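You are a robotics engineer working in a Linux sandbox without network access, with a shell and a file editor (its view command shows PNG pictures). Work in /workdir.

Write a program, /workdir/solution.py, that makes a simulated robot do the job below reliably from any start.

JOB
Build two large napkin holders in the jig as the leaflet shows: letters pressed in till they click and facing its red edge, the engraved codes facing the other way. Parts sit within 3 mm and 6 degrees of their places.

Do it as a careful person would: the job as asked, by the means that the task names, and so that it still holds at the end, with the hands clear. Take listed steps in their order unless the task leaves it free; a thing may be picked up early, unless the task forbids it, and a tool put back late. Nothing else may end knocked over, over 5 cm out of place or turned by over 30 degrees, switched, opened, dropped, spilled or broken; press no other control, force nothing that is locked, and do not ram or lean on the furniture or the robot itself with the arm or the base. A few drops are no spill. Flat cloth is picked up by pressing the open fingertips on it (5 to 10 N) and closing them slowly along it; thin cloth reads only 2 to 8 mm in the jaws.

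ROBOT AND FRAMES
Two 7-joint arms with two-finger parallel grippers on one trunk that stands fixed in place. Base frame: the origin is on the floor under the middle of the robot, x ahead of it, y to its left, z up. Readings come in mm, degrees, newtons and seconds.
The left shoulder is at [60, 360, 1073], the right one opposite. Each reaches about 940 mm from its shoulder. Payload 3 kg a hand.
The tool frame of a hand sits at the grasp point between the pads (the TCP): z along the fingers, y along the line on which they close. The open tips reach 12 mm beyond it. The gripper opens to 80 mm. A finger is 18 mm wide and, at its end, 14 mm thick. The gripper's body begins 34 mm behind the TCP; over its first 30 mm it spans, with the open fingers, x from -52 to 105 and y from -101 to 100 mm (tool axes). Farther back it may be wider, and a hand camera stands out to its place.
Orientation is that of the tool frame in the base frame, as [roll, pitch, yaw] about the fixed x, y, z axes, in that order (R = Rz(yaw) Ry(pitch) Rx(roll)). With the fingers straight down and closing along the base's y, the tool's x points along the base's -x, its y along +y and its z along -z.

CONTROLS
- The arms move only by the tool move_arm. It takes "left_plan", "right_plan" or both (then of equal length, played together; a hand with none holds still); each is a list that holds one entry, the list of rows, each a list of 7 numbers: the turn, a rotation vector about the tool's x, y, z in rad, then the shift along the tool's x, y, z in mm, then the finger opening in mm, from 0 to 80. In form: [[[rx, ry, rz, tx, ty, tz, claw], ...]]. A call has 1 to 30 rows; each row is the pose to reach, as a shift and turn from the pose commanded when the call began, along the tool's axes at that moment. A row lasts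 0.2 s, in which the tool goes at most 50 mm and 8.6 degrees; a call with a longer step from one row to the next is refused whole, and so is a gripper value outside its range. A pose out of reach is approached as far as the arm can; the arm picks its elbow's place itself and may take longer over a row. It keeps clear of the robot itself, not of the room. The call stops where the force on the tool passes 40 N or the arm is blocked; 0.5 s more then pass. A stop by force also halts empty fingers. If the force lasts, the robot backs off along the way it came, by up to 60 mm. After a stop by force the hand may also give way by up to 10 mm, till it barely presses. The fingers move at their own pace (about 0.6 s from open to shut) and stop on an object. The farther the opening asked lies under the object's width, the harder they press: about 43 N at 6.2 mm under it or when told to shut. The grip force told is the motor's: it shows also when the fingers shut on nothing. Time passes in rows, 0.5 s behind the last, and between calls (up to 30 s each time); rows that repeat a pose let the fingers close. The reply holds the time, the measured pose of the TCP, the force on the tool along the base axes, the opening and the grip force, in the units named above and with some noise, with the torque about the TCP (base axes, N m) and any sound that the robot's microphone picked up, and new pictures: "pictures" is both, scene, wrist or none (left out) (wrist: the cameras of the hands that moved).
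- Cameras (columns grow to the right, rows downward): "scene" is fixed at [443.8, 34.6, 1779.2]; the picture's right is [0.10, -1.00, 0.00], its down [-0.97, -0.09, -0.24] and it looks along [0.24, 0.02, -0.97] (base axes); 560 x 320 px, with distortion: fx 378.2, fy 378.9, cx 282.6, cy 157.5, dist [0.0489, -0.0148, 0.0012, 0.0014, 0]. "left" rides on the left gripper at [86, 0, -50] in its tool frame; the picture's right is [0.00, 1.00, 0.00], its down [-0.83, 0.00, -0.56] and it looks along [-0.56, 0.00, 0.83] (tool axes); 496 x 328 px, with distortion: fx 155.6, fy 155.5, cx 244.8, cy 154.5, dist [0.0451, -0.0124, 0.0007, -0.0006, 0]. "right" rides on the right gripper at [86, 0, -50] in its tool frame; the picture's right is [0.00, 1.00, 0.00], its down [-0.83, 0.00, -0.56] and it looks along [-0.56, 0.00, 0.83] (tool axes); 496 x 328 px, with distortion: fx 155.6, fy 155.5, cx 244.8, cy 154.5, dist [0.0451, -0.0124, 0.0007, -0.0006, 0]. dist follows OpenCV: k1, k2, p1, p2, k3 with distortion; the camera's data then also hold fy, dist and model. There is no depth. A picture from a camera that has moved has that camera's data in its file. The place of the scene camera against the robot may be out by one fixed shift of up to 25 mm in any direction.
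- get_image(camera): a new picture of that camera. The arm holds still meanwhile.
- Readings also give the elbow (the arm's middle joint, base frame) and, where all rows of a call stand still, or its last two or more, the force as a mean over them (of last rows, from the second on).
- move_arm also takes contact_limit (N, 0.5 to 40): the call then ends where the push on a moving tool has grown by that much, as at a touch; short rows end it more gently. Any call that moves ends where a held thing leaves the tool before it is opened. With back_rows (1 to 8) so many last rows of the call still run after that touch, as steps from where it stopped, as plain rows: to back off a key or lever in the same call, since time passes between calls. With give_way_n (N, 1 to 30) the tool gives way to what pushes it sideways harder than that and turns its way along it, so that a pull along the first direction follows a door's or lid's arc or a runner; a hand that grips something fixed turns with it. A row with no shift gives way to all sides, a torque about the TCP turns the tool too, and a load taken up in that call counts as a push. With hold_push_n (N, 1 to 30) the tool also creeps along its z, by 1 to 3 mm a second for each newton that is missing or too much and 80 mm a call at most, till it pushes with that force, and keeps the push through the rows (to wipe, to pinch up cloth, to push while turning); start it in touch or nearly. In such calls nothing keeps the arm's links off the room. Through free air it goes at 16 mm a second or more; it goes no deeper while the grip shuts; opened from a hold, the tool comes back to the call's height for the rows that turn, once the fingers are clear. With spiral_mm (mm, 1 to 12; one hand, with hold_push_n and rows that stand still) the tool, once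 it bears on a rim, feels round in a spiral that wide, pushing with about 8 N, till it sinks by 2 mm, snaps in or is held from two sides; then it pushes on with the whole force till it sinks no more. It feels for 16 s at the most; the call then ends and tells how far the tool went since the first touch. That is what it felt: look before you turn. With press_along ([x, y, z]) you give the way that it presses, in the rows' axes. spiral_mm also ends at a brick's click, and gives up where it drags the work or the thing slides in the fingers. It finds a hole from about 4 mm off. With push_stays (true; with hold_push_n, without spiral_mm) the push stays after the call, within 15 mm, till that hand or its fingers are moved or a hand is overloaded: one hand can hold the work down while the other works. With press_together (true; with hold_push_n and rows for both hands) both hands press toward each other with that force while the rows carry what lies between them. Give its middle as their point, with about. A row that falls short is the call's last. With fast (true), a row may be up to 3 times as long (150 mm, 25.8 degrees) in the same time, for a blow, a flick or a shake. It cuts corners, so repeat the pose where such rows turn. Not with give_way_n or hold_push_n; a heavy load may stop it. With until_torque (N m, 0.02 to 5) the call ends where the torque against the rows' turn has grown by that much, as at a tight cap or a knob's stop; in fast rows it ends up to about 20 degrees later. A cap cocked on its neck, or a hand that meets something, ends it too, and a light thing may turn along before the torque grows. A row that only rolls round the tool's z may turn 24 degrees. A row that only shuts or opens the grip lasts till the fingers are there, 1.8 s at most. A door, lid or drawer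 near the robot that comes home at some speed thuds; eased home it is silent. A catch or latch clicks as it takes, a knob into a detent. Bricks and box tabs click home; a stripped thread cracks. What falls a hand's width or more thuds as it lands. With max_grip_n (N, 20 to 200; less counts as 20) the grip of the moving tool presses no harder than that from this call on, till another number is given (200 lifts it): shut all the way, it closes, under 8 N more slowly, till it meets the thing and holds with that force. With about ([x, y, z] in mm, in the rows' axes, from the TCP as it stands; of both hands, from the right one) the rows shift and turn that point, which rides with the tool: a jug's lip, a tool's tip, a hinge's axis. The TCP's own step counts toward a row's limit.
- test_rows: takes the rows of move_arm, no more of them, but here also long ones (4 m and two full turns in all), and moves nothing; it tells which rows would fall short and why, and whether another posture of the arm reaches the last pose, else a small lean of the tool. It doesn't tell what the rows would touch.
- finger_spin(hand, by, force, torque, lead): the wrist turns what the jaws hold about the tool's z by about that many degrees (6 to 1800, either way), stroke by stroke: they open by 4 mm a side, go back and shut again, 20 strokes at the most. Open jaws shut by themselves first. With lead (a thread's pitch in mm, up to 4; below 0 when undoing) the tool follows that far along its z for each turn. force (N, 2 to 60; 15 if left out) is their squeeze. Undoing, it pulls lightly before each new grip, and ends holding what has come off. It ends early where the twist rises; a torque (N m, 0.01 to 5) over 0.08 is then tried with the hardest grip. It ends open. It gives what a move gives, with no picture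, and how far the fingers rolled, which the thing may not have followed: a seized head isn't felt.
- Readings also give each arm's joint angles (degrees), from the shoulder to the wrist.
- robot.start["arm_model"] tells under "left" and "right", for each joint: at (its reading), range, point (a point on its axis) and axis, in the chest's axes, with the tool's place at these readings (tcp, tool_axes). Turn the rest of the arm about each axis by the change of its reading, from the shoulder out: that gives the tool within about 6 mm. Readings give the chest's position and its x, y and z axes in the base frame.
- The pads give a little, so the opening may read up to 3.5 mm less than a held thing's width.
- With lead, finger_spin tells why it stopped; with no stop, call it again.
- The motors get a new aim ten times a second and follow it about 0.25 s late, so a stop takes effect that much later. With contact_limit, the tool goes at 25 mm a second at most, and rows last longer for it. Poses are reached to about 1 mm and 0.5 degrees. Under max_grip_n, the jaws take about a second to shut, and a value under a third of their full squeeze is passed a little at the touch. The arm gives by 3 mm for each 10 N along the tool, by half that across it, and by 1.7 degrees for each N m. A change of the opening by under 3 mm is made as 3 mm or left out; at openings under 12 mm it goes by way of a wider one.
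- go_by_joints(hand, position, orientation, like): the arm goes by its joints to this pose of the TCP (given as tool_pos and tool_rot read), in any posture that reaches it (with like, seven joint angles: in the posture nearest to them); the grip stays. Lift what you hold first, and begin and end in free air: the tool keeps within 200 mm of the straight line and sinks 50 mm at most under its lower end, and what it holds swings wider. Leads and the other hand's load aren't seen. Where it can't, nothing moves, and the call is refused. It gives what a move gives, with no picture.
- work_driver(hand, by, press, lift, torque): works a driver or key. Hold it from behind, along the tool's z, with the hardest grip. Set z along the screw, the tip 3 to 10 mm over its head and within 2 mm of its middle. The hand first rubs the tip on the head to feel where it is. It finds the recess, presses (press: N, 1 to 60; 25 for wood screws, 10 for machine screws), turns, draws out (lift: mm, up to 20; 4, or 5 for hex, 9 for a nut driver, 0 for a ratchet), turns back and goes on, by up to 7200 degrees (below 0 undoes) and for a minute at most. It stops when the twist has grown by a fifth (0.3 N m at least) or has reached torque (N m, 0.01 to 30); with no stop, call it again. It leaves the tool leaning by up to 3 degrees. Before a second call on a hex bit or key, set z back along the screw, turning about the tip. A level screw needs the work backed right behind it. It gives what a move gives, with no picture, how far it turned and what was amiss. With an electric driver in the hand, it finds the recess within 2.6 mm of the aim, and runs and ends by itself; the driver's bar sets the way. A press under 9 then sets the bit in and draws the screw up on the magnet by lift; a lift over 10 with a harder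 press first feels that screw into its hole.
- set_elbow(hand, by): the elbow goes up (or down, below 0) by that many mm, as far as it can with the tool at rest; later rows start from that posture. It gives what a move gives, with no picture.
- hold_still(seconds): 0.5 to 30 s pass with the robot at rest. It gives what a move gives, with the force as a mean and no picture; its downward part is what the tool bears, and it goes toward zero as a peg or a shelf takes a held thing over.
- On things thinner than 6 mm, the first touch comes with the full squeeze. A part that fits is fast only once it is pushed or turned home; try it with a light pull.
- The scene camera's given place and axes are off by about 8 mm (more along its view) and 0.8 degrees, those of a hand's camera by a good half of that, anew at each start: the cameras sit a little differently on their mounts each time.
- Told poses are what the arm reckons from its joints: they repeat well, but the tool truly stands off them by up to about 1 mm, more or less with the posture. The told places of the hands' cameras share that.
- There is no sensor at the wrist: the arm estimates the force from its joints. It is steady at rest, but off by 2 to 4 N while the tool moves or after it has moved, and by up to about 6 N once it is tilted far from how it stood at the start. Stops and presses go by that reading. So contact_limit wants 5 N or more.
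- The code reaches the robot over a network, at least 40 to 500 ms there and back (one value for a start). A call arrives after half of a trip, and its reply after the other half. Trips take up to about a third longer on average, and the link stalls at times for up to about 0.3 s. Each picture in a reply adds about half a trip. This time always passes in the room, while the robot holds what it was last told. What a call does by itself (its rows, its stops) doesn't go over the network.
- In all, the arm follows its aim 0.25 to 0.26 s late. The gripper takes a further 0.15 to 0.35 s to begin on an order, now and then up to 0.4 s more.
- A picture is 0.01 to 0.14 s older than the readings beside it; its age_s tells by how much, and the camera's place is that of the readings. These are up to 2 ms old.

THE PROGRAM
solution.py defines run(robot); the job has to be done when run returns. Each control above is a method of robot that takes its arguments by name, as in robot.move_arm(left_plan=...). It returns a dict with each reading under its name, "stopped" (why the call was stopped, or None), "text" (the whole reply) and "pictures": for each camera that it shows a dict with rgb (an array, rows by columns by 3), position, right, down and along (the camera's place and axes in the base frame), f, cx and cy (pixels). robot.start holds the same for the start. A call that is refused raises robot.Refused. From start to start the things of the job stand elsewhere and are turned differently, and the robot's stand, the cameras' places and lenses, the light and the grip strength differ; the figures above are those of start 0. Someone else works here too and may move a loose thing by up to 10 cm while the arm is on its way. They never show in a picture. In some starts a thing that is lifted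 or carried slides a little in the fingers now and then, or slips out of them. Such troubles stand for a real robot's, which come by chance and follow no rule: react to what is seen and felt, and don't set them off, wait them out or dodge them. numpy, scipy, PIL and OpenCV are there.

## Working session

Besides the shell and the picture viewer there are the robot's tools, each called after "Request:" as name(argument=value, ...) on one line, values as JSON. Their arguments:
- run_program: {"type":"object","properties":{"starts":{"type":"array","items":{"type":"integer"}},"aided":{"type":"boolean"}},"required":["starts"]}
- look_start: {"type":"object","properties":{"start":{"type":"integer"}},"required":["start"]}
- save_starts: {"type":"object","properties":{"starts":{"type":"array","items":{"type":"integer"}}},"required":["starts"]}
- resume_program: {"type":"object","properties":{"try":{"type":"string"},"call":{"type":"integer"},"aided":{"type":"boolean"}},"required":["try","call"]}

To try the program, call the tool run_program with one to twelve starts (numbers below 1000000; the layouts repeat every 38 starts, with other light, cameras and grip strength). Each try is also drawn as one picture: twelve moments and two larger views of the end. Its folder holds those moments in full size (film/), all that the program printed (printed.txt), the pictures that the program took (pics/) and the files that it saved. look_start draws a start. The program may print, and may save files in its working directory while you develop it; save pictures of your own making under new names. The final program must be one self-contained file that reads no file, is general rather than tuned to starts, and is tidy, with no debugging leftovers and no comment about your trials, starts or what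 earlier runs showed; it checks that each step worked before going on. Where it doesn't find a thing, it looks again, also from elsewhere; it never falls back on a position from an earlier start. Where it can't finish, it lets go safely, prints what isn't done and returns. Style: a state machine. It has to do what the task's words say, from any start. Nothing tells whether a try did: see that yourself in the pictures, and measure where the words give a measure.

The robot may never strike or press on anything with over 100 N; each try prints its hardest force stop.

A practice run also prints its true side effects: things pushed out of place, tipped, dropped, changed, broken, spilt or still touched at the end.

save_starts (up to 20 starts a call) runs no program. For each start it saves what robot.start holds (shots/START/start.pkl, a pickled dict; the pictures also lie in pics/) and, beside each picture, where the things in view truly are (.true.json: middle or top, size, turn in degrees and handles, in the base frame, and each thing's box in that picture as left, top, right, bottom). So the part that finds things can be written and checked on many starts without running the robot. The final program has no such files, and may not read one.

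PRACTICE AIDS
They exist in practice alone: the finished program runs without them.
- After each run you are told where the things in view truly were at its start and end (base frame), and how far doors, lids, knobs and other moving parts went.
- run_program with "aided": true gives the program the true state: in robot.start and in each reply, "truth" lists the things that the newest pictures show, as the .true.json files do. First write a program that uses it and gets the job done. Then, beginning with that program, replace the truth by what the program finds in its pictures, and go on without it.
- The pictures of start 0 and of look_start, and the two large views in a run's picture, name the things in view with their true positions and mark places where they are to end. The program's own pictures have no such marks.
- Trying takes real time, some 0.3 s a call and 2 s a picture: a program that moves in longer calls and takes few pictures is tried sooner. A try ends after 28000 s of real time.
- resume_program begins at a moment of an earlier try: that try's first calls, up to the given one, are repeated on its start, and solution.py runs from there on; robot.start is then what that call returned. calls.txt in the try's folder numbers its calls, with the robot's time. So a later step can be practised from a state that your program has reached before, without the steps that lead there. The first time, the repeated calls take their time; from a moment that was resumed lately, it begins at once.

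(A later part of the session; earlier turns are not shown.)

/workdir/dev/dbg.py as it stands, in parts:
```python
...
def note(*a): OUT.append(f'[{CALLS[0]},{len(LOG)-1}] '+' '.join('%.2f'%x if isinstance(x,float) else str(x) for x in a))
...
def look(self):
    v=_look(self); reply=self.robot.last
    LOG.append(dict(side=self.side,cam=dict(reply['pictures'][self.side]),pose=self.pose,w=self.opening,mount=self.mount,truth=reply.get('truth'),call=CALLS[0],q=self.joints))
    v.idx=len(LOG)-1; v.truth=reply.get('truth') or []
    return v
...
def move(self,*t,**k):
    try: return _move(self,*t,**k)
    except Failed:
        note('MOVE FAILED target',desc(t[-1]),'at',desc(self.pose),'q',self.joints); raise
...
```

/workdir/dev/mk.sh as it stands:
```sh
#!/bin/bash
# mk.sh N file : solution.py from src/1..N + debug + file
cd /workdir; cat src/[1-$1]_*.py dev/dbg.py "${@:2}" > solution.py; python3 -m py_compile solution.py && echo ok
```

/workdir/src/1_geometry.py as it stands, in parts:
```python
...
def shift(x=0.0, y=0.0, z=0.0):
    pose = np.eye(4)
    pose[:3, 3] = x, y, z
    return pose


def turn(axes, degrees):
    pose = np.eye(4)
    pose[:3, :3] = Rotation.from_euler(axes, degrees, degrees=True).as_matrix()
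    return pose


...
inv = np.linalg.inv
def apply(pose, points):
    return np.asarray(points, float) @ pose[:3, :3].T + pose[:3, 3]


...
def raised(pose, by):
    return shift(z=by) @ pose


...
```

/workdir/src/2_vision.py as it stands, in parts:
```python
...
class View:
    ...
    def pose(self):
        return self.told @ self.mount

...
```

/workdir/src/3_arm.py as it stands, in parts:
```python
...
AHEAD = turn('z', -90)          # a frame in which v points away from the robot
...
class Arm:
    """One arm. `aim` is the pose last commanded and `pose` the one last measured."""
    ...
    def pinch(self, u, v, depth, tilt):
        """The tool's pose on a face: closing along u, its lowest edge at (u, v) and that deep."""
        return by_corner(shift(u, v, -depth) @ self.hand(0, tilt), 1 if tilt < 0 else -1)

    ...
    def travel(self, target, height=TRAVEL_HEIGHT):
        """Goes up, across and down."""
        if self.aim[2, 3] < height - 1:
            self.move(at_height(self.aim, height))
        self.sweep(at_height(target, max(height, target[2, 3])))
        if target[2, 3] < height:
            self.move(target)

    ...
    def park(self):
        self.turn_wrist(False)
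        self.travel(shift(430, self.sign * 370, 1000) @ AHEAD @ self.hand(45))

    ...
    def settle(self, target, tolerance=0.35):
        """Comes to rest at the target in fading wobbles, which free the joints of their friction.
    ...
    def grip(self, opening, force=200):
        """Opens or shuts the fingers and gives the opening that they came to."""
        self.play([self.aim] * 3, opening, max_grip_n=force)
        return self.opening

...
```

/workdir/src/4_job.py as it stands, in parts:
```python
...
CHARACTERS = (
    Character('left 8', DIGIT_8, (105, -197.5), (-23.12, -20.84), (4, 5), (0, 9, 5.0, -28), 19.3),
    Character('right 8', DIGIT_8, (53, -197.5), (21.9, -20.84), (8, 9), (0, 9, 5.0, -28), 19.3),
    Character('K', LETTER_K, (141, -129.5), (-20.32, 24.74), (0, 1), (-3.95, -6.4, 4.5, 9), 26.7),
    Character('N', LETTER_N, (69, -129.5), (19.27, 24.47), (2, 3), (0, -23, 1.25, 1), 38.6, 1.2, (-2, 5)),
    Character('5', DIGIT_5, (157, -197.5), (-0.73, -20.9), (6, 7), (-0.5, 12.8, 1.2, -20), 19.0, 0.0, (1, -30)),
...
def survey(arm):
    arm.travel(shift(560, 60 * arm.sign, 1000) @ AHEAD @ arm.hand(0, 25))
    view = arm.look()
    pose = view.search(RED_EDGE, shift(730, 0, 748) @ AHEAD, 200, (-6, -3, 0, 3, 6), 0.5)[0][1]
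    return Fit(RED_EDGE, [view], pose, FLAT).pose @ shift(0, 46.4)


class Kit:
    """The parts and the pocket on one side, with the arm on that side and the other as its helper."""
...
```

Request:
run_program(starts=[36,11,5,0], aided=true)

```text
start 36: the program ran to its end; ended at 429 s after 231 calls; force stops 0; side effects: none; picture: runs/039_start36/film.png
truly, at the start (base frame, mm): large slotted foot middle [505.0, 270.0, 758.0], turned -90.0 degrees; large engraved plate middle [595.0, 270.0, 804.0], turned -90.0 degrees; large drilled plate middle [728.0, 270.0, 797.0], turned -90.0 degrees; large slotted foot middle [505.0, -360.0, 758.0], turned -90.0 degrees; large engraved plate middle [595.0, -360.0, 804.0], turned -90.0 degrees; large drilled plate middle [728.0, -360.0, 797.0], turned -90.0 degrees; large letter k middle [576.0, 96.0, 755.0], turned -90.0 degrees; large letter n middle [576.0, 24.0, 755.0], turned -90.0 degrees; large digit eight middle [508.0, 60.0, 755.0], turned -90.0 degrees; large digit five middle [508.0, 112.0, 755.0], turned -90.0 degrees; large digit eight middle [508.0, 8.0, 755.0], turned -90.0 degrees; large letter k middle [576.0, -186.0, 755.0], turned -90.0 degrees; large letter n middle [576.0, -114.0, 755.0], turned -90.0 degrees; large digit eight middle [508.0, -98.0, 755.0], turned -90.0 degrees; large digit five middle [508.0, -202.0, 755.0], turned -90.0 degrees; large digit eight middle [508.0, -150.0, 755.0], turned -90.0 degrees
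truly, at the end (base frame, mm): large slotted foot middle [505.0, 270.0, 758.0], turned -90.0 degrees; large engraved plate middle [595.0, 270.0, 804.0], turned -90.0 degrees; large drilled plate middle [728.0, 270.0, 797.0], turned -90.0 degrees; large slotted foot middle [505.0, -360.0, 758.0], turned -90.0 degrees; large engraved plate middle [595.0, -360.0, 804.0], turned -90.0 degrees; large drilled plate middle [728.0, -360.0, 797.0], turned -90.0 degrees; large letter k middle [577.0, 98.0, 755.0], turned -90.0 degrees; large letter n middle [577.0, 25.0, 755.0], turned -89.0 degrees; large digit eight middle [509.0, 61.0, 755.0], turned -90.0 degrees; large digit five middle [509.0, 113.0, 755.0], turned -90.0 degrees; large digit eight middle [507.0, 9.0, 755.0], turned -90.0 degrees; large letter k middle [576.0, -186.0, 755.0], turned -90.0 degrees; large letter n middle [576.0, -114.0, 755.0], turned -90.0 degrees; large digit eight middle [508.0, -98.0, 755.0], turned -90.0 degrees; large digit five middle [508.0, -202.0, 755.0], turned -90.0 degrees; large digit eight middle [508.0, -150.0, 755.0], turned -90.0 degrees
ALL DONE

start 11: the program ran to its end; ended at 337 s after 178 calls; force stops 0; side effects: nh sign00 on the floor; nh sign02 on the floor; nh sign04 on the floor; picture: runs/039_start11/film.png
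truly, at the start (base frame, mm): large slotted foot middle [605.0, 220.0, 758.0], turned -90.0 degrees; large engraved plate middle [695.0, 220.0, 804.0], turned -90.0 degrees; large drilled plate middle [828.0, 220.0, 797.0], turned -90.0 degrees; large slotted foot middle [605.0, -410.0, 758.0], turned -90.0 degrees; large engraved plate middle [695.0, -410.0, 804.0], turned -90.0 degrees; large drilled plate middle [828.0, -410.0, 797.0], turned -90.0 degrees; large letter k middle [676.0, 46.0, 755.0], turned -90.0 degrees; large letter n middle [676.0, -26.0, 755.0], turned -90.0 degrees; large digit eight middle [608.0, 10.0, 755.0], turned -90.0 degrees; large digit five middle [608.0, 62.0, 755.0], turned -90.0 degrees; large digit eight middle [608.0, -42.0, 755.0], turned -90.0 degrees; large letter k middle [676.0, -236.0, 755.0], turned -90.0 degrees; large letter n middle [676.0, -164.0, 755.0], turned -90.0 degrees; large digit eight middle [608.0, -148.0, 755.0], turned -90.0 degrees; large digit five middle [608.0, -252.0, 755.0], turned -90.0 degrees; large digit eight middle [608.0, -200.0, 755.0], turned -90.0 degrees
truly, at the end (base frame, mm): large slotted foot middle [605.0, 220.0, 758.0], turned -90.0 degrees; large engraved plate middle [695.0, 220.0, 804.0], turned -90.0 degrees; large drilled plate middle [828.0, 220.0, 797.0], turned -90.0 degrees; large slotted foot middle [605.0, -410.0, 758.0], turned -90.0 degrees; large engraved plate middle [695.0, -410.0, 804.0], turned -90.0 degrees; large drilled plate middle [828.0, -410.0, 797.0], turned -90.0 degrees; large letter k middle [-52.0, -458.0, 5.0], turned 130.0 degrees; large letter n middle [579.0, 11.0, 753.0], turned 6.0 degrees; large digit five middle [642.0, 77.0, 751.0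], turned -119.0 degrees; large letter k middle [676.0, -236.0, 755.0], turned -90.0 degrees; large letter n middle [676.0, -164.0, 755.0], turned -90.0 degrees; large digit eight middle [608.0, -148.0, 755.0], turned -90.0 degrees; large digit five middle [608.0, -252.0, 755.0], turned -90.0 degrees; large digit eight middle [608.0, -200.0, 755.0], turned -90.0 degrees; napkin holder leaflet middle [1057.0, 19.0, 873.0], turned -84.0 degrees
ALL DONE

start 5: the program ran to its end; ended at 345 s after 218 calls; force stops 0; side effects: nh sign04 on the floor; picture: runs/039_start5/film.png
truly, at the start (base frame, mm): large slotted foot middle [505.0, 420.0, 758.0], turned -90.0 degrees; large engraved plate middle [595.0, 420.0, 804.0], turned -90.0 degrees; large drilled plate middle [728.0, 420.0, 797.0], turned -90.0 degrees; large slotted foot middle [505.0, -210.0, 758.0], turned -90.0 degrees; large engraved plate middle [595.0, -210.0, 804.0], turned -90.0 degrees; large drilled plate middle [727.0, -210.0, 797.0], turned -90.0 degrees; large letter k middle [576.0, 246.0, 755.0], turned -90.0 degrees; large letter n middle [576.0, 174.0, 755.0], turned -90.0 degrees; large digit eight middle [508.0, 210.0, 755.0], turned -90.0 degrees; large digit five middle [508.0, 262.0, 755.0], turned -90.0 degrees; large digit eight middle [508.0, 158.0, 755.0], turned -90.0 degrees; large letter k middle [576.0, -36.0, 755.0], turned -90.0 degrees; large letter n middle [576.0, 36.0, 755.0], turned -90.0 degrees; large digit eight middle [508.0, 52.0, 755.0], turned -90.0 degrees; large digit five middle [508.0, -52.0, 755.0], turned -90.0 degrees; large digit eight middle [508.0, 0.0, 755.0], turned -90.0 degrees
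truly, at the end (base frame, mm): large slotted foot middle [505.0, 420.0, 758.0], turned -90.0 degrees; large engraved plate middle [595.0, 420.0, 804.0], turned -90.0 degrees; large drilled plate middle [728.0, 420.0, 797.0], turned -90.0 degrees; large slotted foot middle [505.0, -210.0, 758.0], turned -90.0 degrees; large engraved plate middle [595.0, -210.0, 804.0], turned -90.0 degrees; large drilled plate middle [727.0, -210.0, 797.0], turned -90.0 degrees; large letter k middle [576.0, 246.0, 755.0], turned -91.0 degrees; large letter n middle [576.0, 174.0, 755.0], turned -90.0 degrees; large digit eight middle [507.0, 209.0, 755.0], turned -87.0 degrees; large digit five middle [508.0, 261.0, 755.0], turned -90.0 degrees; large letter k middle [576.0, -36.0, 755.0], turned -90.0 degrees; large letter n middle [576.0, 36.0, 755.0], turned -90.0 degrees; large digit eight middle [508.0, 52.0, 755.0], turned -90.0 degrees; large digit five middle [508.0, -52.0, 755.0], turned -90.0 degrees; large digit eight middle [508.0, 0.0, 755.0], turned -90.0 degrees; napkin holder leaflet middle [928.0, 117.0, 873.0], turned -91.0 degrees
ALL DONE

start 0: the program crashed; ended at 98 s after 61 calls; force stops 0; side effects: nh sign00 is still touched; picture: runs/039_start0/film.png
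truly, at the start (base frame, mm): large slotted foot middle [605.0, 370.0, 758.0], turned -90.0 degrees; large engraved plate middle [695.0, 370.0, 804.0], turned -90.0 degrees; large drilled plate middle [828.0, 370.0, 797.0], turned -90.0 degrees; large slotted foot middle [605.0, -260.0, 758.0], turned -90.0 degrees; large engraved plate middle [695.0, -260.0, 804.0], turned -90.0 degrees; large drilled plate middle [827.0, -260.0, 797.0], turned -90.0 degrees; large letter k middle [676.0, 196.0, 755.0], turned -90.0 degrees; large letter n middle [676.0, 124.0, 755.0], turned -90.0 degrees; large digit eight middle [608.0, 160.0, 755.0], turned -90.0 degrees; large digit five middle [608.0, 212.0, 755.0], turned -90.0 degrees; large digit eight middle [608.0, 108.0, 755.0], turned -90.0 degrees; large letter k middle [676.0, -86.0, 755.0], turned -90.0 degrees; large letter n middle [676.0, -14.0, 755.0], turned -90.0 degrees; large digit eight middle [608.0, 2.0, 755.0], turned -90.0 degrees; large digit five middle [608.0, -102.0, 755.0], turned -90.0 degrees; large digit eight middle [608.0, -50.0, 755.0], turned -90.0 degrees
truly, at the end (base frame, mm): large slotted foot middle [605.0, 370.0, 758.0], turned -90.0 degrees; large engraved plate middle [695.0, 370.0, 804.0], turned -90.0 degrees; large drilled plate middle [828.0, 370.0, 797.0], turned -90.0 degrees; large slotted foot middle [605.0, -260.0, 758.0], turned -90.0 degrees; large engraved plate middle [695.0, -260.0, 804.0], turned -90.0 degrees; large drilled plate middle [827.0, -260.0, 797.0], turned -90.0 degrees; large letter k middle [557.0, 266.0, 1016.0], turned -90.0 degrees; large letter n middle [676.0, 124.0, 755.0], turned -90.0 degrees; large digit eight middle [608.0, 160.0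, 755.0], turned -90.0 degrees; large digit five middle [608.0, 212.0, 755.0], turned -90.0 degrees; large digit eight middle [608.0, 108.0, 755.0], turned -90.0 degrees; large letter k middle [676.0, -86.0, 755.0], turned -90.0 degrees; large letter n middle [676.0, -14.0, 755.0], turned -90.0 degrees; large digit eight middle [608.0, 2.0, 755.0], turned -90.0 degrees; large digit five middle [608.0, -102.0, 755.0], turned -90.0 degrees; large digit eight middle [608.0, -50.0, 755.0], turned -90.0 degrees
Traceback (most recent call last):
  File "solution.py", line 1070, in run
    try: main(Counting(robot)); print('ALL DONE')
         ~~~~^^^^^^^^^^^^^^^^^
  File "solution.py", line 1089, in main
    a.turn_wrist(True); inhand(a,'flipped',n)
    ~~~~~~~~~~~~^^^^^^
  File "solution.py", line 527, in turn_wrist
    self.read(self.robot.go_by_joints(hand=self.side, position=end[:3, 3].tolist(), orientation=angles.tolist(), like=list(posture)))
              ~~~~~~~~~~~~~~~~~~~~~~~^^^^^^^^^^^^^^^^^^^^^^^^^^^^^^^^^^^^^^^^^^^^^^^^^^^^^^^^^^^^^^^^^^^^^^^^^^^^^^^^^^^^^^^^^^^^^^^
  File "solution.py", line 1040, in call
    reply=getattr(s.r,n)(**k); CALLS[0]+=1; s.last=reply
Refused: it found no way there; nothing moved
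```

```bash
cd /workdir; for s in 36 11 5 0; do echo "#### $s"; grep -v -E "mount|pocket|touch" runs/039_start$s/notes.txt | cut -d' ' -f2- | cut -c1-150; done
```

```text
#### 36
K [ 0.76  0.59  0.68 -0.07 -0.01  0.06] 0.96 0.97
grip [ 0.1  -0.    0.07 -0.13  0.1   0.  ] 25.20
lifted t=96 [-2.3  3.3 13.7] -90.00 0 25.20 31.10
station t=100 [-2.9  3.5 14. ] -90.00 9 25.20 31.20
flipped t=106 [-2.7  4.4 12.9] -90.00 61 25.20 30.70
back t=112 [-3.4  4.  13.8] -90.00 9 25.20 31.00
flipped t=118 [-2.9  2.9 13.2] -89.00 61 25.20 31.00
back t=125 [-2.9  3.6 13.8] -90.00 9 25.20 31.40
left 8 [ 0.38  0.46 -0.34  0.31 -0.05  0.18] 0.90 0.89
grip [ 0.1   0.   -0.1   0.11  0.12 -0.02] 17.80
lifted t=179 [-0.1 -0.  15.5] -90.00 1 17.80 30.70
station t=183 [ 0.3 -0.1 15.6] -90.00 28 17.80 31.50
flipped t=190 [ 0.3 -1.  15.4] -90.00 98 17.80 30.80
back t=196 [ 0.  -0.1 15.7] -90.00 28 17.80 31.20
flipped t=202 [ 1.2 -0.8 15.4] -90.00 98 17.80 31.00
back t=208 [ 0.2 -0.  16.1] -91.00 29 17.80 30.70
right 8 [ 0.57  0.6  -0.45  0.06 -0.14  0.54] 0.87 0.78
grip [ 0.   -0.    0.05 -0.03 -0.33  0.  ] 17.60
lifted t=263 [-0.1  0.2 15.7] -90.00 1 17.60 31.40
station t=268 [-0.6  0.  16.1] -91.00 29 17.60 31.00
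flipped t=274 [ 0.  -0.6 16. ] -91.00 98 17.60 30.90
back t=280 [-0.1 -0.4 15.6] -91.00 29 17.60 31.20
flipped t=286 [ 0.1 -1.1 15.5] -90.00 98 17.60 31.00
back t=293 [-0.2  0.2 16.2] -91.00 29 17.60 31.40
N [ 0.47  0.9   0.23  0.04 -0.04  0.16] 0.98 0.95
grip [ 0.1  -0.    0.07 -0.1   0.34  0.06] 37.60
lifted t=330 [13.4 -0.3 16. ] -89.00 0 37.60 17.70
station t=334 [13.4 -0.  15.9] -89.00 1 37.60 18.10
flipped t=341 [14.1 -0.6 14.8] -90.00 69 37.60 17.80
back t=347 [14.   0.4 16.1] -89.00 0 37.60 17.70
flipped t=353 [14.2 -1.2 15.8] -89.00 69 37.60 18.10
back t=359 [13.  -0.3 15.3] -89.00 1 37.60 17.90
5 [ 0.5   0.53 -0.09  0.17 -0.01 -0.35] 0.93 0.86
grip [-0.1   0.    0.16 -0.06  0.28 -0.08] 17.60
lifted t=392 [-2.6  0.4 20.5] -90.00 2 17.60 17.30
station t=396 [-2.   1.3 20.4] -90.00 22 17.60 17.10
flipped t=402 [-1.4 -0.1 20.2] -90.00 91 17.60 17.50
back t=408 [-2.2  0.5 19.7] -90.00 22 17.60 17.50
flipped t=414 [-1.   0.4 20.1] -90.00 91 17.60 16.80
back t=420 [-2.   1.  21.1] -90.00 22 17.60 17.10
#### 11
K [ 0.16  0.09  0.26 -0.12  0.03  0.05] 0.97 0.95
grip [-0.   -0.1   0.12  0.06  0.24 -0.19] 25.40
lifted t=93 [-1.1  3.5 13.3] -91.00 0 25.40 35.20
station t=98 [-1.2  3.3 13.9] -91.00 9 25.40 35.00
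flipped t=104 [-1.3  3.8 14.1] -90.00 61 25.40 34.70
back t=111 [-1.5  3.8 13.8] -91.00 9 25.40 34.40
flipped t=118 [-1.5  3.1 13.5] -90.00 61 25.40 34.20
back t=124 [-1.9  3.8 13.4] -91.00 9 25.40 34.80
  ! move_arm stopped in row 8 (left hand): the held thing left the tool; the commanded pose is now the measured one
MOVE FAILED target [675.64  49.36 905.   180.    -9.    -0.07] at [675.   49.2 904.8 180.   -9.2  -0.3] q [  20.2   31.8    8.   101.3  -13.    39.5 -
lost the left arm did not get to its pose (stopped in row 8 (left hand): the held thing left the tool; the commanded pose is now the measured one) 0.0
after t=127 [-22.6  75.2 148.1] -90.00 0 0.00 24.60
left 8 [ 0.83  0.15  0.32  0.19  0.08 -0.15] 0.77 0.81
grip [-0.    0.26 -0.21 -0.21  0.29  0.6 ] 17.60
lifted t=179 [ 1.9 -0.2 15. ] -90.00 2 17.60 35.00
station t=184 [ 1.8 -0.5 15.5] -89.00 28 17.60 35.40
flipped t=191 [ 1.9 -0.2 15.8] -88.00 98 17.60 35.20
back t=197 [ 1.9 -0.8 15.3] -89.00 29 17.60 34.80
flipped t=204 [ 1.9 -0.3 15.4] -88.00 98 17.60 35.30
back t=210 [ 0.7 -0.9 16.4] -89.00 29 17.60 35.10
right 8 [ 0.48  0.04 -0.04  0.18 -0.08  0.84] 0.76 0.68
grip [ 0.   -0.18 -0.09  0.21  0.17 -0.2 ] 17.60
lifted t=245 [ 1.7 -0.  16.2] -90.00 1 17.60 35.30
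station t=250 [ 2.1  0.2 15.4] -90.00 28 17.60 34.90
flipped t=257 [ 1.5 -0.6 15.8] -89.00 98 17.60 35.00
back t=264 [ 2.  -0.4 15.9] -90.00 29 17.60 34.70
  ! go_by_joints heard: thud | stopped (left hand): the held thing left the tool; the commanded pose is now the measured one
lost the left arm was stopped (stopped (left hand): the held thing left the tool; the commanded pose is now the measured one) 0.00 269.00
after t=269 [-283.2  191.3  113.7] -90.00 0 0.00 27.30
  ! move_arm heard: thud
N [-0.1   0.08  0.27 -0.01 -0.12  0.  ] 0.96 0.91
grip [ 0.1   0.   -0.12 -0.07 -0.23  0.26] 37.40
lifted t=302 [14.5  0.2 16.8] -90.00 0 37.40 20.70
  ! move_arm stopped in row 3 (left hand): the held thing left the tool; the commanded pose is now the measured one
MOVE FAILED target [ 560.  270. 1030.  180.    0.    0.] at [632.4  56.7 939.7 179.9  -0.7  -0.2] q [  16.6   25.4   12.6  104.3   -7.3   50.3 -147.6]
lost the left arm did not get to its pose (stopped in row 3 (left hand): the held thing left the tool; the commanded pose is now the measured one) 16.
after t=305 [-55.5  45.6 186.1] 6.00 154 16.80 0.10
5 [ 0.08 -0.35 -0.18  0.06  0.03 -0.22] 0.93 0.79
grip [-0.1  -0.   -0.13 -0.09  0.03  0.02] 17.60
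lifted t=334 [-0.8  0.1 20.1] -90.00 1 17.60 20.50
  ! move_arm stopped in row 3 (left hand): the held thing left the tool; the commanded pose is now the measured one
MOVE FAILED target [614.91  62.65 905.   180.    20.    -0.33] at [ 615.    62.2  900.2 -179.8   20.2   -0.1] q [  13.9   36.5   14.6   90.5    0.2   
lost the left arm did not get to its pose (stopped in row 3 (left hand): the held thing left the tool; the commanded pose is now the measured one) 7.0
after t=336 [ 76.8 -14.4 130.8] -119.00 17 7.00 0.20
#### 5
K [ 0.59  0.48  0.49 -0.24  0.02  0.12] 0.97 0.96
grip [-0.1   0.1  -0.2  -0.31  0.1  -0.01] 25.30
lifted t=86 [-2.8  3.9 13.4] -91.00 0 25.30 36.30
station t=89 [-1.7  3.2 14. ] -91.00 9 25.30 35.90
flipped t=95 [-2.3  3.7 13.7] -91.00 61 25.30 36.00
back t=100 [-1.9  2.8 14. ] -91.00 9 25.30 36.20
flipped t=106 [-1.9  3.6 13.8] -90.00 61 25.30 36.00
back t=112 [-1.8  3.7 14.2] -91.00 9 25.30 35.90
left 8 [ 1.26  0.33 -0.42  0.21 -0.09  1.05] 0.73 0.87
grip [ 0.    0.09  0.17 -0.26 -0.29 -0.2 ] 17.40
lifted t=146 [ 1.4 -0.6 16.2] -89.00 1 17.40 36.20
station t=150 [ 1.   0.3 17.3] -87.00 28 17.30 36.30
flipped t=155 [ 2.   0.4 16.5] -90.00 98 17.30 35.50
back t=161 [ 1.1 -0.3 17.1] -87.00 28 17.30 35.90
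flipped t=167 [ 1.1 -0.2 16.9] -90.00 98 17.30 36.00
back t=173 [ 1.8 -0.5 16.9] -87.00 29 17.30 35.80
right 8 [ 1.17  0.35 -0.35  0.19  0.06 -0.02] 0.71 0.92
grip [-0.1  -0.18  0.04 -0.28 -0.01  0.01] 17.80
lifted t=202 [ 0.7  0.3 15.9] -88.00 2 17.80 35.70
station t=206 [ 1.2 -0.2 16.3] -88.00 29 17.80 35.90
flipped t=211 [ 0.8  2.3 18.8] -97.00 107 16.40 35.90
back t=217 [ 0.9  2.6 18.9] -70.00 37 16.40 35.90
flipped t=223 [ 3.4  2.4 18. ] -100.00 111 15.80 36.10
back t=229 [ 3.3  2.7 18.3] -60.00 42 15.80 36.50
  ! move_arm stopped in row 3 (left hand): the held thing left the tool; the commanded pose is now the measured one
MOVE FAILED target [513.81 157.02 800.5  180.    28.    -0.25] at [514.2 157.2 827.9 179.8  28.2  -0.3] q [  11.5   28.     9.7  116.9    6.    62.  -
lost the left arm did not get to its pose (stopped in row 3 (left hand): the held thing left the tool; the commanded pose is now the measured one) 0.0
after t=232 [ 27.9 -52.   67.6] -87.00 0 0.00 27.60
  ! move_arm heard: thud, thud
N [ 0.75  0.65  0.27  0.11 -0.04  0.04] 0.95 0.93
grip [ 0.1  -0.1  -0.1  -0.2  -0.3   0.26] 37.60
lifted t=254 [14.5  0.  15.8] -90.00 1 37.60 17.50
station t=257 [14.2  0.1 15.8] -90.00 1 37.60 17.30
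flipped t=263 [14.6  0.  15.1] -91.00 69 37.60 17.90
back t=269 [15.  -0.7 16.3] -90.00 1 37.60 17.70
flipped t=275 [14.9 -0.8 16. ] -90.00 69 37.60 17.20
back t=281 [15.  -0.1 15.5] -90.00 1 37.60 17.70
5 [ 1.04  0.34 -0.14  0.55  0.06 -0.13] 0.94 0.76
grip [ 0.1  -0.09 -0.03 -0.   -0.19  0.09] 17.60
lifted t=311 [-1.4 -0.2 19.7] -90.00 0 17.60 18.30
station t=314 [-1.2 -0.1 19.4] -90.00 20 17.60 17.70
flipped t=320 [-1.5 -0.1 19.7] -90.00 90 17.60 17.70
back t=326 [-0.9  0.4 19.6] -90.00 21 17.60 17.50
flipped t=332 [-1.4 -0.1 19.5] -90.00 90 17.60 17.40
back t=338 [-0.7 -0.3 20.1] -90.00 20 17.60 17.30
#### 0
K [ 0.57  0.36 -0.03  0.   -0.02 -0.04] 0.98 0.97
grip [ 0.1  -0.1  -0.03  0.1   0.17  0.01] 25.20
lifted t=92 [-2.6  4.3 13.4] -90.00 1 25.20 43.10
station t=96 [-2.7  4.3 13.5] -90.00 9 25.20 42.70
```

```bash
cd /workdir && cat > dev/x3.py <<'E'
def inhand(a,name):
    v=a.look(); t=min([t for t in v.truth if name in t['name']],key=lambda t:np.linalg.norm(np.array(t['centre'])-a.pose[:3,3]),default=None)
    return np.r_[apply(inv(a.pose),t['centre']),t['yaw'],t['tilt'],a.opening]
def main(robot):
    arms=L,R=Arm(robot,'left'),Arm(robot,'right')
    for a in arms: a.park(); a.grip(80)
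    jig=survey(L)
    k=Kit(L,R,jig); a=L; a.look()
    T=robot.last['truth']
    for name,c,force,tilt in (('letter n',CHARACTERS[3],200,0),('letter k',CHARACTERS[2],20,0),('digit eight',CHARACTERS[0],20,0),('letter n',CHARACTERS[3],20,40),('digit five',CHARACTERS[4],200,0)):
        p=k.place(*c.tray,12); t=min([t for t in T if name in t['name']],key=lambda t:np.linalg.norm(np.array(t['centre'])-p[:3,3]))
        place=shift(*t['centre'][:2],760.2)@AHEAD
        g=place@a.pinch(0,-9,10,0)
        try:
            a.grip(c.width+12); a.travel(raised(g,15),850); a.settle(g,0.5); a.grip(0,force); x0=inhand(a,name); t0=robot.t
            note(name,force,'gripped t',t0,x0)
            def check(tag):
                nonlocal x0
                x=inhand(a,name)
                if np.linalg.norm((x-x0)[:3])>1.7 or abs(x[5]-x0[5])>0.5: note('  slid',tag,'t',robot.t-t0,x-x0); x0=x
            a.move(raised(g,15)); check('lift15')
            a.move(raised(g,60)); check('lift60')
            for j in range(10):
                a.move(shift((0,60)[j%2],(0,0,100,100)[j%4],(90,90,90,170,170)[j%5])@g@turn('y',-tilt)); check(f'move{j}')
            a.move(raised(g,30)); a.move(raised(g,x0[2]-7),step=10); a.grip(c.width+12); a.move(raised(g,30)); note('  back after',robot.t-t0)
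        except Failed as e:
            OUT.pop(); note('  LOST',a.opening,robot.t-t0,a.pose[:3,3],inhand(a,name))
E
dev/mk.sh 5 dev/x3.py
```

```text
ok
```

Request:
run_program(starts=[11,5,36,17,1,2], aided=true)

```text
start 11: the program ran to its end; ended at 130 s after 75 calls; force stops 0; side effects: nh sign01 is still touched; picture: runs/040_start11/film.png
truly, at the start (base frame, mm): large slotted foot middle [605.0, 220.0, 758.0], turned -90.0 degrees; large engraved plate middle [695.0, 220.0, 804.0], turned -90.0 degrees; large drilled plate middle [828.0, 220.0, 797.0], turned -90.0 degrees; large slotted foot middle [605.0, -410.0, 758.0], turned -90.0 degrees; large engraved plate middle [695.0, -410.0, 804.0], turned -90.0 degrees; large drilled plate middle [828.0, -410.0, 797.0], turned -90.0 degrees; large letter k middle [676.0, 46.0, 755.0], turned -90.0 degrees; large letter n middle [676.0, -26.0, 755.0], turned -90.0 degrees; large digit eight middle [608.0, 10.0, 755.0], turned -90.0 degrees; large digit five middle [608.0, 62.0, 755.0], turned -90.0 degrees; large digit eight middle [608.0, -42.0, 755.0], turned -90.0 degrees; large letter k middle [676.0, -236.0, 755.0], turned -90.0 degrees; large letter n middle [676.0, -164.0, 755.0], turned -90.0 degrees; large digit eight middle [608.0, -148.0, 755.0], turned -90.0 degrees; large digit five middle [608.0, -252.0, 755.0], turned -90.0 degrees; large digit eight middle [608.0, -200.0, 755.0], turned -90.0 degrees
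truly, at the end (base frame, mm): large slotted foot middle [605.0, 220.0, 758.0], turned -90.0 degrees; large engraved plate middle [698.0, 225.0, 804.0], turned -90.0 degrees; large drilled plate middle [828.0, 220.0, 797.0], turned -90.0 degrees; large slotted foot middle [605.0, -410.0, 758.0], turned -90.0 degrees; large engraved plate middle [695.0, -410.0, 804.0], turned -90.0 degrees; large drilled plate middle [828.0, -410.0, 797.0], turned -90.0 degrees; large letter k middle [673.0, 42.0, 755.0], turned -87.0 degrees; large letter n middle [607.0, 61.0, 761.0], turned -90.0 degrees; large digit eight middle [608.0, 10.0, 755.0], turned -90.0 degrees; large digit five middle [608.0, 62.0, 755.0], turned -89.0 degrees; large digit eight middle [608.0, -42.0, 755.0], turned -90.0 degrees; large letter k middle [676.0, -236.0, 755.0], turned -90.0 degrees; large letter n middle [676.0, -164.0, 755.0], turned -90.0 degrees; large digit eight middle [608.0, -148.0, 755.0], turned -90.0 degrees; large digit five middle [608.0, -252.0, 755.0], turned -90.0 degrees; large digit eight middle [608.0, -200.0, 755.0], turned -90.0 degrees
ALL DONE

start 5: the program ran to its end; ended at 183 s after 136 calls; force stops 2, the hardest at 46 N; side effects: none; picture: runs/040_start5/film.png
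truly, at the start (base frame, mm): large slotted foot middle [505.0, 420.0, 758.0], turned -90.0 degrees; large engraved plate middle [595.0, 420.0, 804.0], turned -90.0 degrees; large drilled plate middle [728.0, 420.0, 797.0], turned -90.0 degrees; large slotted foot middle [505.0, -210.0, 758.0], turned -90.0 degrees; large engraved plate middle [595.0, -210.0, 804.0], turned -90.0 degrees; large drilled plate middle [727.0, -210.0, 797.0], turned -90.0 degrees; large letter k middle [576.0, 246.0, 755.0], turned -90.0 degrees; large letter n middle [576.0, 174.0, 755.0], turned -90.0 degrees; large digit eight middle [508.0, 210.0, 755.0], turned -90.0 degrees; large digit five middle [508.0, 262.0, 755.0], turned -90.0 degrees; large digit eight middle [508.0, 158.0, 755.0], turned -90.0 degrees; large letter k middle [576.0, -36.0, 755.0], turned -90.0 degrees; large letter n middle [576.0, 36.0, 755.0], turned -90.0 degrees; large digit eight middle [508.0, 52.0, 755.0], turned -90.0 degrees; large digit five middle [508.0, -52.0, 755.0], turned -90.0 degrees; large digit eight middle [508.0, 0.0, 755.0], turned -90.0 degrees
truly, at the end (base frame, mm): large slotted foot middle [505.0, 420.0, 758.0], turned -90.0 degrees; large engraved plate middle [597.0, 420.0, 804.0], turned -90.0 degrees; large drilled plate middle [728.0, 420.0, 797.0], turned -90.0 degrees; large slotted foot middle [505.0, -210.0, 758.0], turned -90.0 degrees; large engraved plate middle [595.0, -210.0, 804.0], turned -90.0 degrees; large drilled plate middle [727.0, -210.0, 797.0], turned -90.0 degrees; large letter k middle [574.0, 242.0, 755.0], turned -87.0 degrees; large letter n middle [570.0, 174.0, 758.0], turned -91.0 degrees; large digit eight middle [509.0, 211.0, 755.0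], turned -91.0 degrees; large digit five middle [508.0, 262.0, 755.0], turned -90.0 degrees; large digit eight middle [508.0, 158.0, 755.0], turned -90.0 degrees; large letter k middle [576.0, -36.0, 755.0], turned -90.0 degrees; large letter n middle [576.0, 36.0, 755.0], turned -90.0 degrees; large digit eight middle [508.0, 52.0, 755.0], turned -90.0 degrees; large digit five middle [508.0, -52.0, 755.0], turned -90.0 degrees; large digit eight middle [508.0, 0.0, 755.0], turned -90.0 degrees
ALL DONE

start 36: the program ran to its end; ended at 150 s after 101 calls; force stops 1, the hardest at 46 N; side effects: none; picture: runs/040_start36/film.png
truly, at the start (base frame, mm): large slotted foot middle [505.0, 270.0, 758.0], turned -90.0 degrees; large engraved plate middle [595.0, 270.0, 804.0], turned -90.0 degrees; large drilled plate middle [728.0, 270.0, 797.0], turned -90.0 degrees; large slotted foot middle [505.0, -360.0, 758.0], turned -90.0 degrees; large engraved plate middle [595.0, -360.0, 804.0], turned -90.0 degrees; large drilled plate middle [728.0, -360.0, 797.0], turned -90.0 degrees; large letter k middle [576.0, 96.0, 755.0], turned -90.0 degrees; large letter n middle [576.0, 24.0, 755.0], turned -90.0 degrees; large digit eight middle [508.0, 60.0, 755.0], turned -90.0 degrees; large digit five middle [508.0, 112.0, 755.0], turned -90.0 degrees; large digit eight middle [508.0, 8.0, 755.0], turned -90.0 degrees; large letter k middle [576.0, -186.0, 755.0], turned -90.0 degrees; large letter n middle [576.0, -114.0, 755.0], turned -90.0 degrees; large digit eight middle [508.0, -98.0, 755.0], turned -90.0 degrees; large digit five middle [508.0, -202.0, 755.0], turned -90.0 degrees; large digit eight middle [508.0, -150.0,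 755.0], turned -90.0 degrees
truly, at the end (base frame, mm): large slotted foot middle [505.0, 270.0, 758.0], turned -90.0 degrees; large engraved plate middle [595.0, 270.0, 804.0], turned -90.0 degrees; large drilled plate middle [728.0, 270.0, 797.0], turned -90.0 degrees; large slotted foot middle [505.0, -360.0, 758.0], turned -90.0 degrees; large engraved plate middle [595.0, -360.0, 804.0], turned -90.0 degrees; large drilled plate middle [728.0, -360.0, 797.0], turned -90.0 degrees; large letter k middle [573.0, 92.0, 755.0], turned -87.0 degrees; large letter n middle [576.0, 25.0, 755.0], turned -90.0 degrees; large digit eight middle [508.0, 60.0, 755.0], turned -90.0 degrees; large digit five middle [508.0, 112.0, 755.0], turned -90.0 degrees; large digit eight middle [508.0, 8.0, 755.0], turned -90.0 degrees; large letter k middle [576.0, -186.0, 755.0], turned -90.0 degrees; large letter n middle [576.0, -114.0, 755.0], turned -90.0 degrees; large digit eight middle [508.0, -98.0, 755.0], turned -90.0 degrees; large digit five middle [508.0, -202.0, 755.0], turned -90.0 degrees; large digit eight middle [508.0, -150.0, 755.0], turned -90.0 degrees
ALL DONE

start 17: the program ran to its end; ended at 127 s after 85 calls; force stops 2, the hardest at 40 N; side effects: nh sign01 is still touched; picture: runs/040_start17/film.png
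truly, at the start (base frame, mm): large slotted foot middle [655.0, 370.0, 758.0], turned -90.0 degrees; large engraved plate middle [745.0, 370.0, 804.0], turned -90.0 degrees; large drilled plate middle [878.0, 370.0, 797.0], turned -90.0 degrees; large slotted foot middle [655.0, -260.0, 758.0], turned -90.0 degrees; large engraved plate middle [745.0, -260.0, 804.0], turned -90.0 degrees; large drilled plate middle [878.0, -260.0, 797.0], turned -90.0 degrees; large letter k middle [726.0, 196.0, 755.0], turned -90.0 degrees; large letter n middle [726.0, 124.0, 755.0], turned -90.0 degrees; large digit eight middle [658.0, 160.0, 755.0], turned -90.0 degrees; large digit five middle [658.0, 212.0, 755.0], turned -90.0 degrees; large digit eight middle [658.0, 108.0, 755.0], turned -90.0 degrees; large letter k middle [726.0, -86.0, 755.0], turned -90.0 degrees; large letter n middle [726.0, -14.0, 755.0], turned -90.0 degrees; large digit eight middle [658.0, 2.0, 755.0], turned -90.0 degrees; large digit five middle [658.0, -102.0, 755.0], turned -90.0 degrees; large digit eight middle [658.0, -50.0, 755.0], turned -90.0 degrees
truly, at the end (base frame, mm): large slotted foot middle [655.0, 370.0, 758.0], turned -90.0 degrees; large engraved plate middle [747.0, 370.0, 804.0], turned -90.0 degrees; large drilled plate middle [878.0, 370.0, 797.0], turned -90.0 degrees; large slotted foot middle [655.0, -260.0, 758.0], turned -90.0 degrees; large engraved plate middle [745.0, -260.0, 804.0], turned -90.0 degrees; large drilled plate middle [878.0, -260.0, 797.0], turned -90.0 degrees; large letter k middle [725.0, 193.0, 755.0], turned -87.0 degrees; large letter n middle [659.0, 211.0, 761.0], turned -90.0 degrees; large digit eight middle [658.0, 160.0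, 755.0], turned -89.0 degrees; large digit five middle [656.0, 212.0, 755.0], turned -90.0 degrees; large digit eight middle [658.0, 108.0, 755.0], turned -90.0 degrees; large letter k middle [726.0, -86.0, 755.0], turned -90.0 degrees; large letter n middle [726.0, -14.0, 755.0], turned -90.0 degrees; large digit eight middle [658.0, 2.0, 755.0], turned -90.0 degrees; large digit five middle [658.0, -102.0, 755.0], turned -90.0 degrees; large digit eight middle [658.0, -50.0, 755.0], turned -90.0 degrees
ALL DONE

start 1: the program ran to its end; ended at 125 s after 84 calls; force stops 2, the hardest at 40 N; side effects: nh sign01 is still touched; picture: runs/040_start1/film.png
truly, at the start (base frame, mm): large slotted foot middle [555.0, 320.0, 758.0], turned -90.0 degrees; large engraved plate middle [645.0, 320.0, 804.0], turned -90.0 degrees; large drilled plate middle [778.0, 320.0, 797.0], turned -90.0 degrees; large slotted foot middle [555.0, -310.0, 758.0], turned -90.0 degrees; large engraved plate middle [645.0, -310.0, 804.0], turned -90.0 degrees; large drilled plate middle [778.0, -310.0, 797.0], turned -90.0 degrees; large letter k middle [626.0, 146.0, 755.0], turned -90.0 degrees; large letter n middle [626.0, 74.0, 755.0], turned -90.0 degrees; large digit eight middle [558.0, 110.0, 755.0], turned -90.0 degrees; large digit five middle [558.0, 162.0, 755.0], turned -90.0 degrees; large digit eight middle [558.0, 58.0, 755.0], turned -90.0 degrees; large letter k middle [626.0, -136.0, 755.0], turned -90.0 degrees; large letter n middle [626.0, -64.0, 755.0], turned -90.0 degrees; large digit eight middle [558.0, -48.0, 755.0], turned -90.0 degrees; large digit five middle [558.0, -152.0, 755.0], turned -90.0 degrees; large digit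 eight middle [558.0, -100.0, 755.0], turned -90.0 degrees
truly, at the end (base frame, mm): large slotted foot middle [555.0, 320.0, 758.0], turned -90.0 degrees; large engraved plate middle [647.0, 320.0, 804.0], turned -90.0 degrees; large drilled plate middle [778.0, 320.0, 797.0], turned -90.0 degrees; large slotted foot middle [555.0, -310.0, 758.0], turned -90.0 degrees; large engraved plate middle [645.0, -310.0, 804.0], turned -90.0 degrees; large drilled plate middle [778.0, -310.0, 797.0], turned -90.0 degrees; large letter k middle [625.0, 143.0, 755.0], turned -87.0 degrees; large letter n middle [554.0, 161.0, 761.0], turned -90.0 degrees; large digit eight middle [558.0, 110.0, 755.0], turned -90.0 degrees; large digit five middle [558.0, 162.0, 755.0], turned -90.0 degrees; large digit eight middle [558.0, 58.0, 755.0], turned -90.0 degrees; large letter k middle [626.0, -136.0, 755.0], turned -90.0 degrees; large letter n middle [626.0, -64.0, 755.0], turned -90.0 degrees; large digit eight middle [558.0, -48.0, 755.0], turned -90.0 degrees; large digit five middle [558.0, -152.0, 755.0], turned -90.0 degrees; large digit eight middle [558.0, -100.0, 755.0], turned -90.0 degrees
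ALL DONE

start 2: the program ran to its end; ended at 142 s after 75 calls; force stops 0; side effects: nh sign01 is still touched; picture: runs/040_start2/film.png
truly, at the start (base frame, mm): large slotted foot middle [555.0, 270.0, 758.0], turned -90.0 degrees; large engraved plate middle [645.0, 270.0, 804.0], turned -90.0 degrees; large drilled plate middle [778.0, 270.0, 797.0], turned -90.0 degrees; large slotted foot middle [555.0, -360.0, 758.0], turned -90.0 degrees; large engraved plate middle [645.0, -360.0, 804.0], turned -90.0 degrees; large drilled plate middle [777.0, -360.0, 797.0], turned -90.0 degrees; large letter k middle [626.0, 96.0, 755.0], turned -90.0 degrees; large letter n middle [626.0, 24.0, 755.0], turned -90.0 degrees; large digit eight middle [558.0, 60.0, 755.0], turned -90.0 degrees; large digit five middle [558.0, 112.0, 755.0], turned -90.0 degrees; large digit eight middle [558.0, 8.0, 755.0], turned -90.0 degrees; large letter k middle [626.0, -186.0, 755.0], turned -90.0 degrees; large letter n middle [626.0, -114.0, 755.0], turned -90.0 degrees; large digit eight middle [558.0, -98.0, 755.0], turned -90.0 degrees; large digit five middle [558.0, -202.0, 755.0], turned -90.0 degrees; large digit eight middle [558.0, -150.0, 755.0], turned -90.0 degrees
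truly, at the end (base frame, mm): large slotted foot middle [555.0, 270.0, 758.0], turned -90.0 degrees; large engraved plate middle [647.0, 270.0, 804.0], turned -90.0 degrees; large drilled plate middle [778.0, 270.0, 797.0], turned -90.0 degrees; large slotted foot middle [555.0, -360.0, 758.0], turned -90.0 degrees; large engraved plate middle [645.0, -360.0, 804.0], turned -90.0 degrees; large drilled plate middle [777.0, -360.0, 797.0], turned -90.0 degrees; large letter k middle [623.0, 92.0, 755.0], turned -86.0 degrees; large letter n middle [559.0, 111.0, 761.0], turned -90.0 degrees; large digit eight middle [558.0, 60.0, 755.0], turned -90.0 degrees; large digit five middle [558.0, 111.0, 755.0], turned -90.0 degrees; large digit eight middle [558.0, 8.0, 755.0], turned -90.0 degrees; large letter k middle [626.0, -186.0, 755.0], turned -90.0 degrees; large letter n middle [626.0, -114.0, 755.0], turned -90.0 degrees; large digit eight middle [558.0, -98.0, 755.0], turned -90.0 degrees; large digit five middle [558.0, -202.0, 755.0], turned -90.0 degrees; large digit eight middle [558.0, -150.0, 755.0], turned -90.0 degrees
ALL DONE
```

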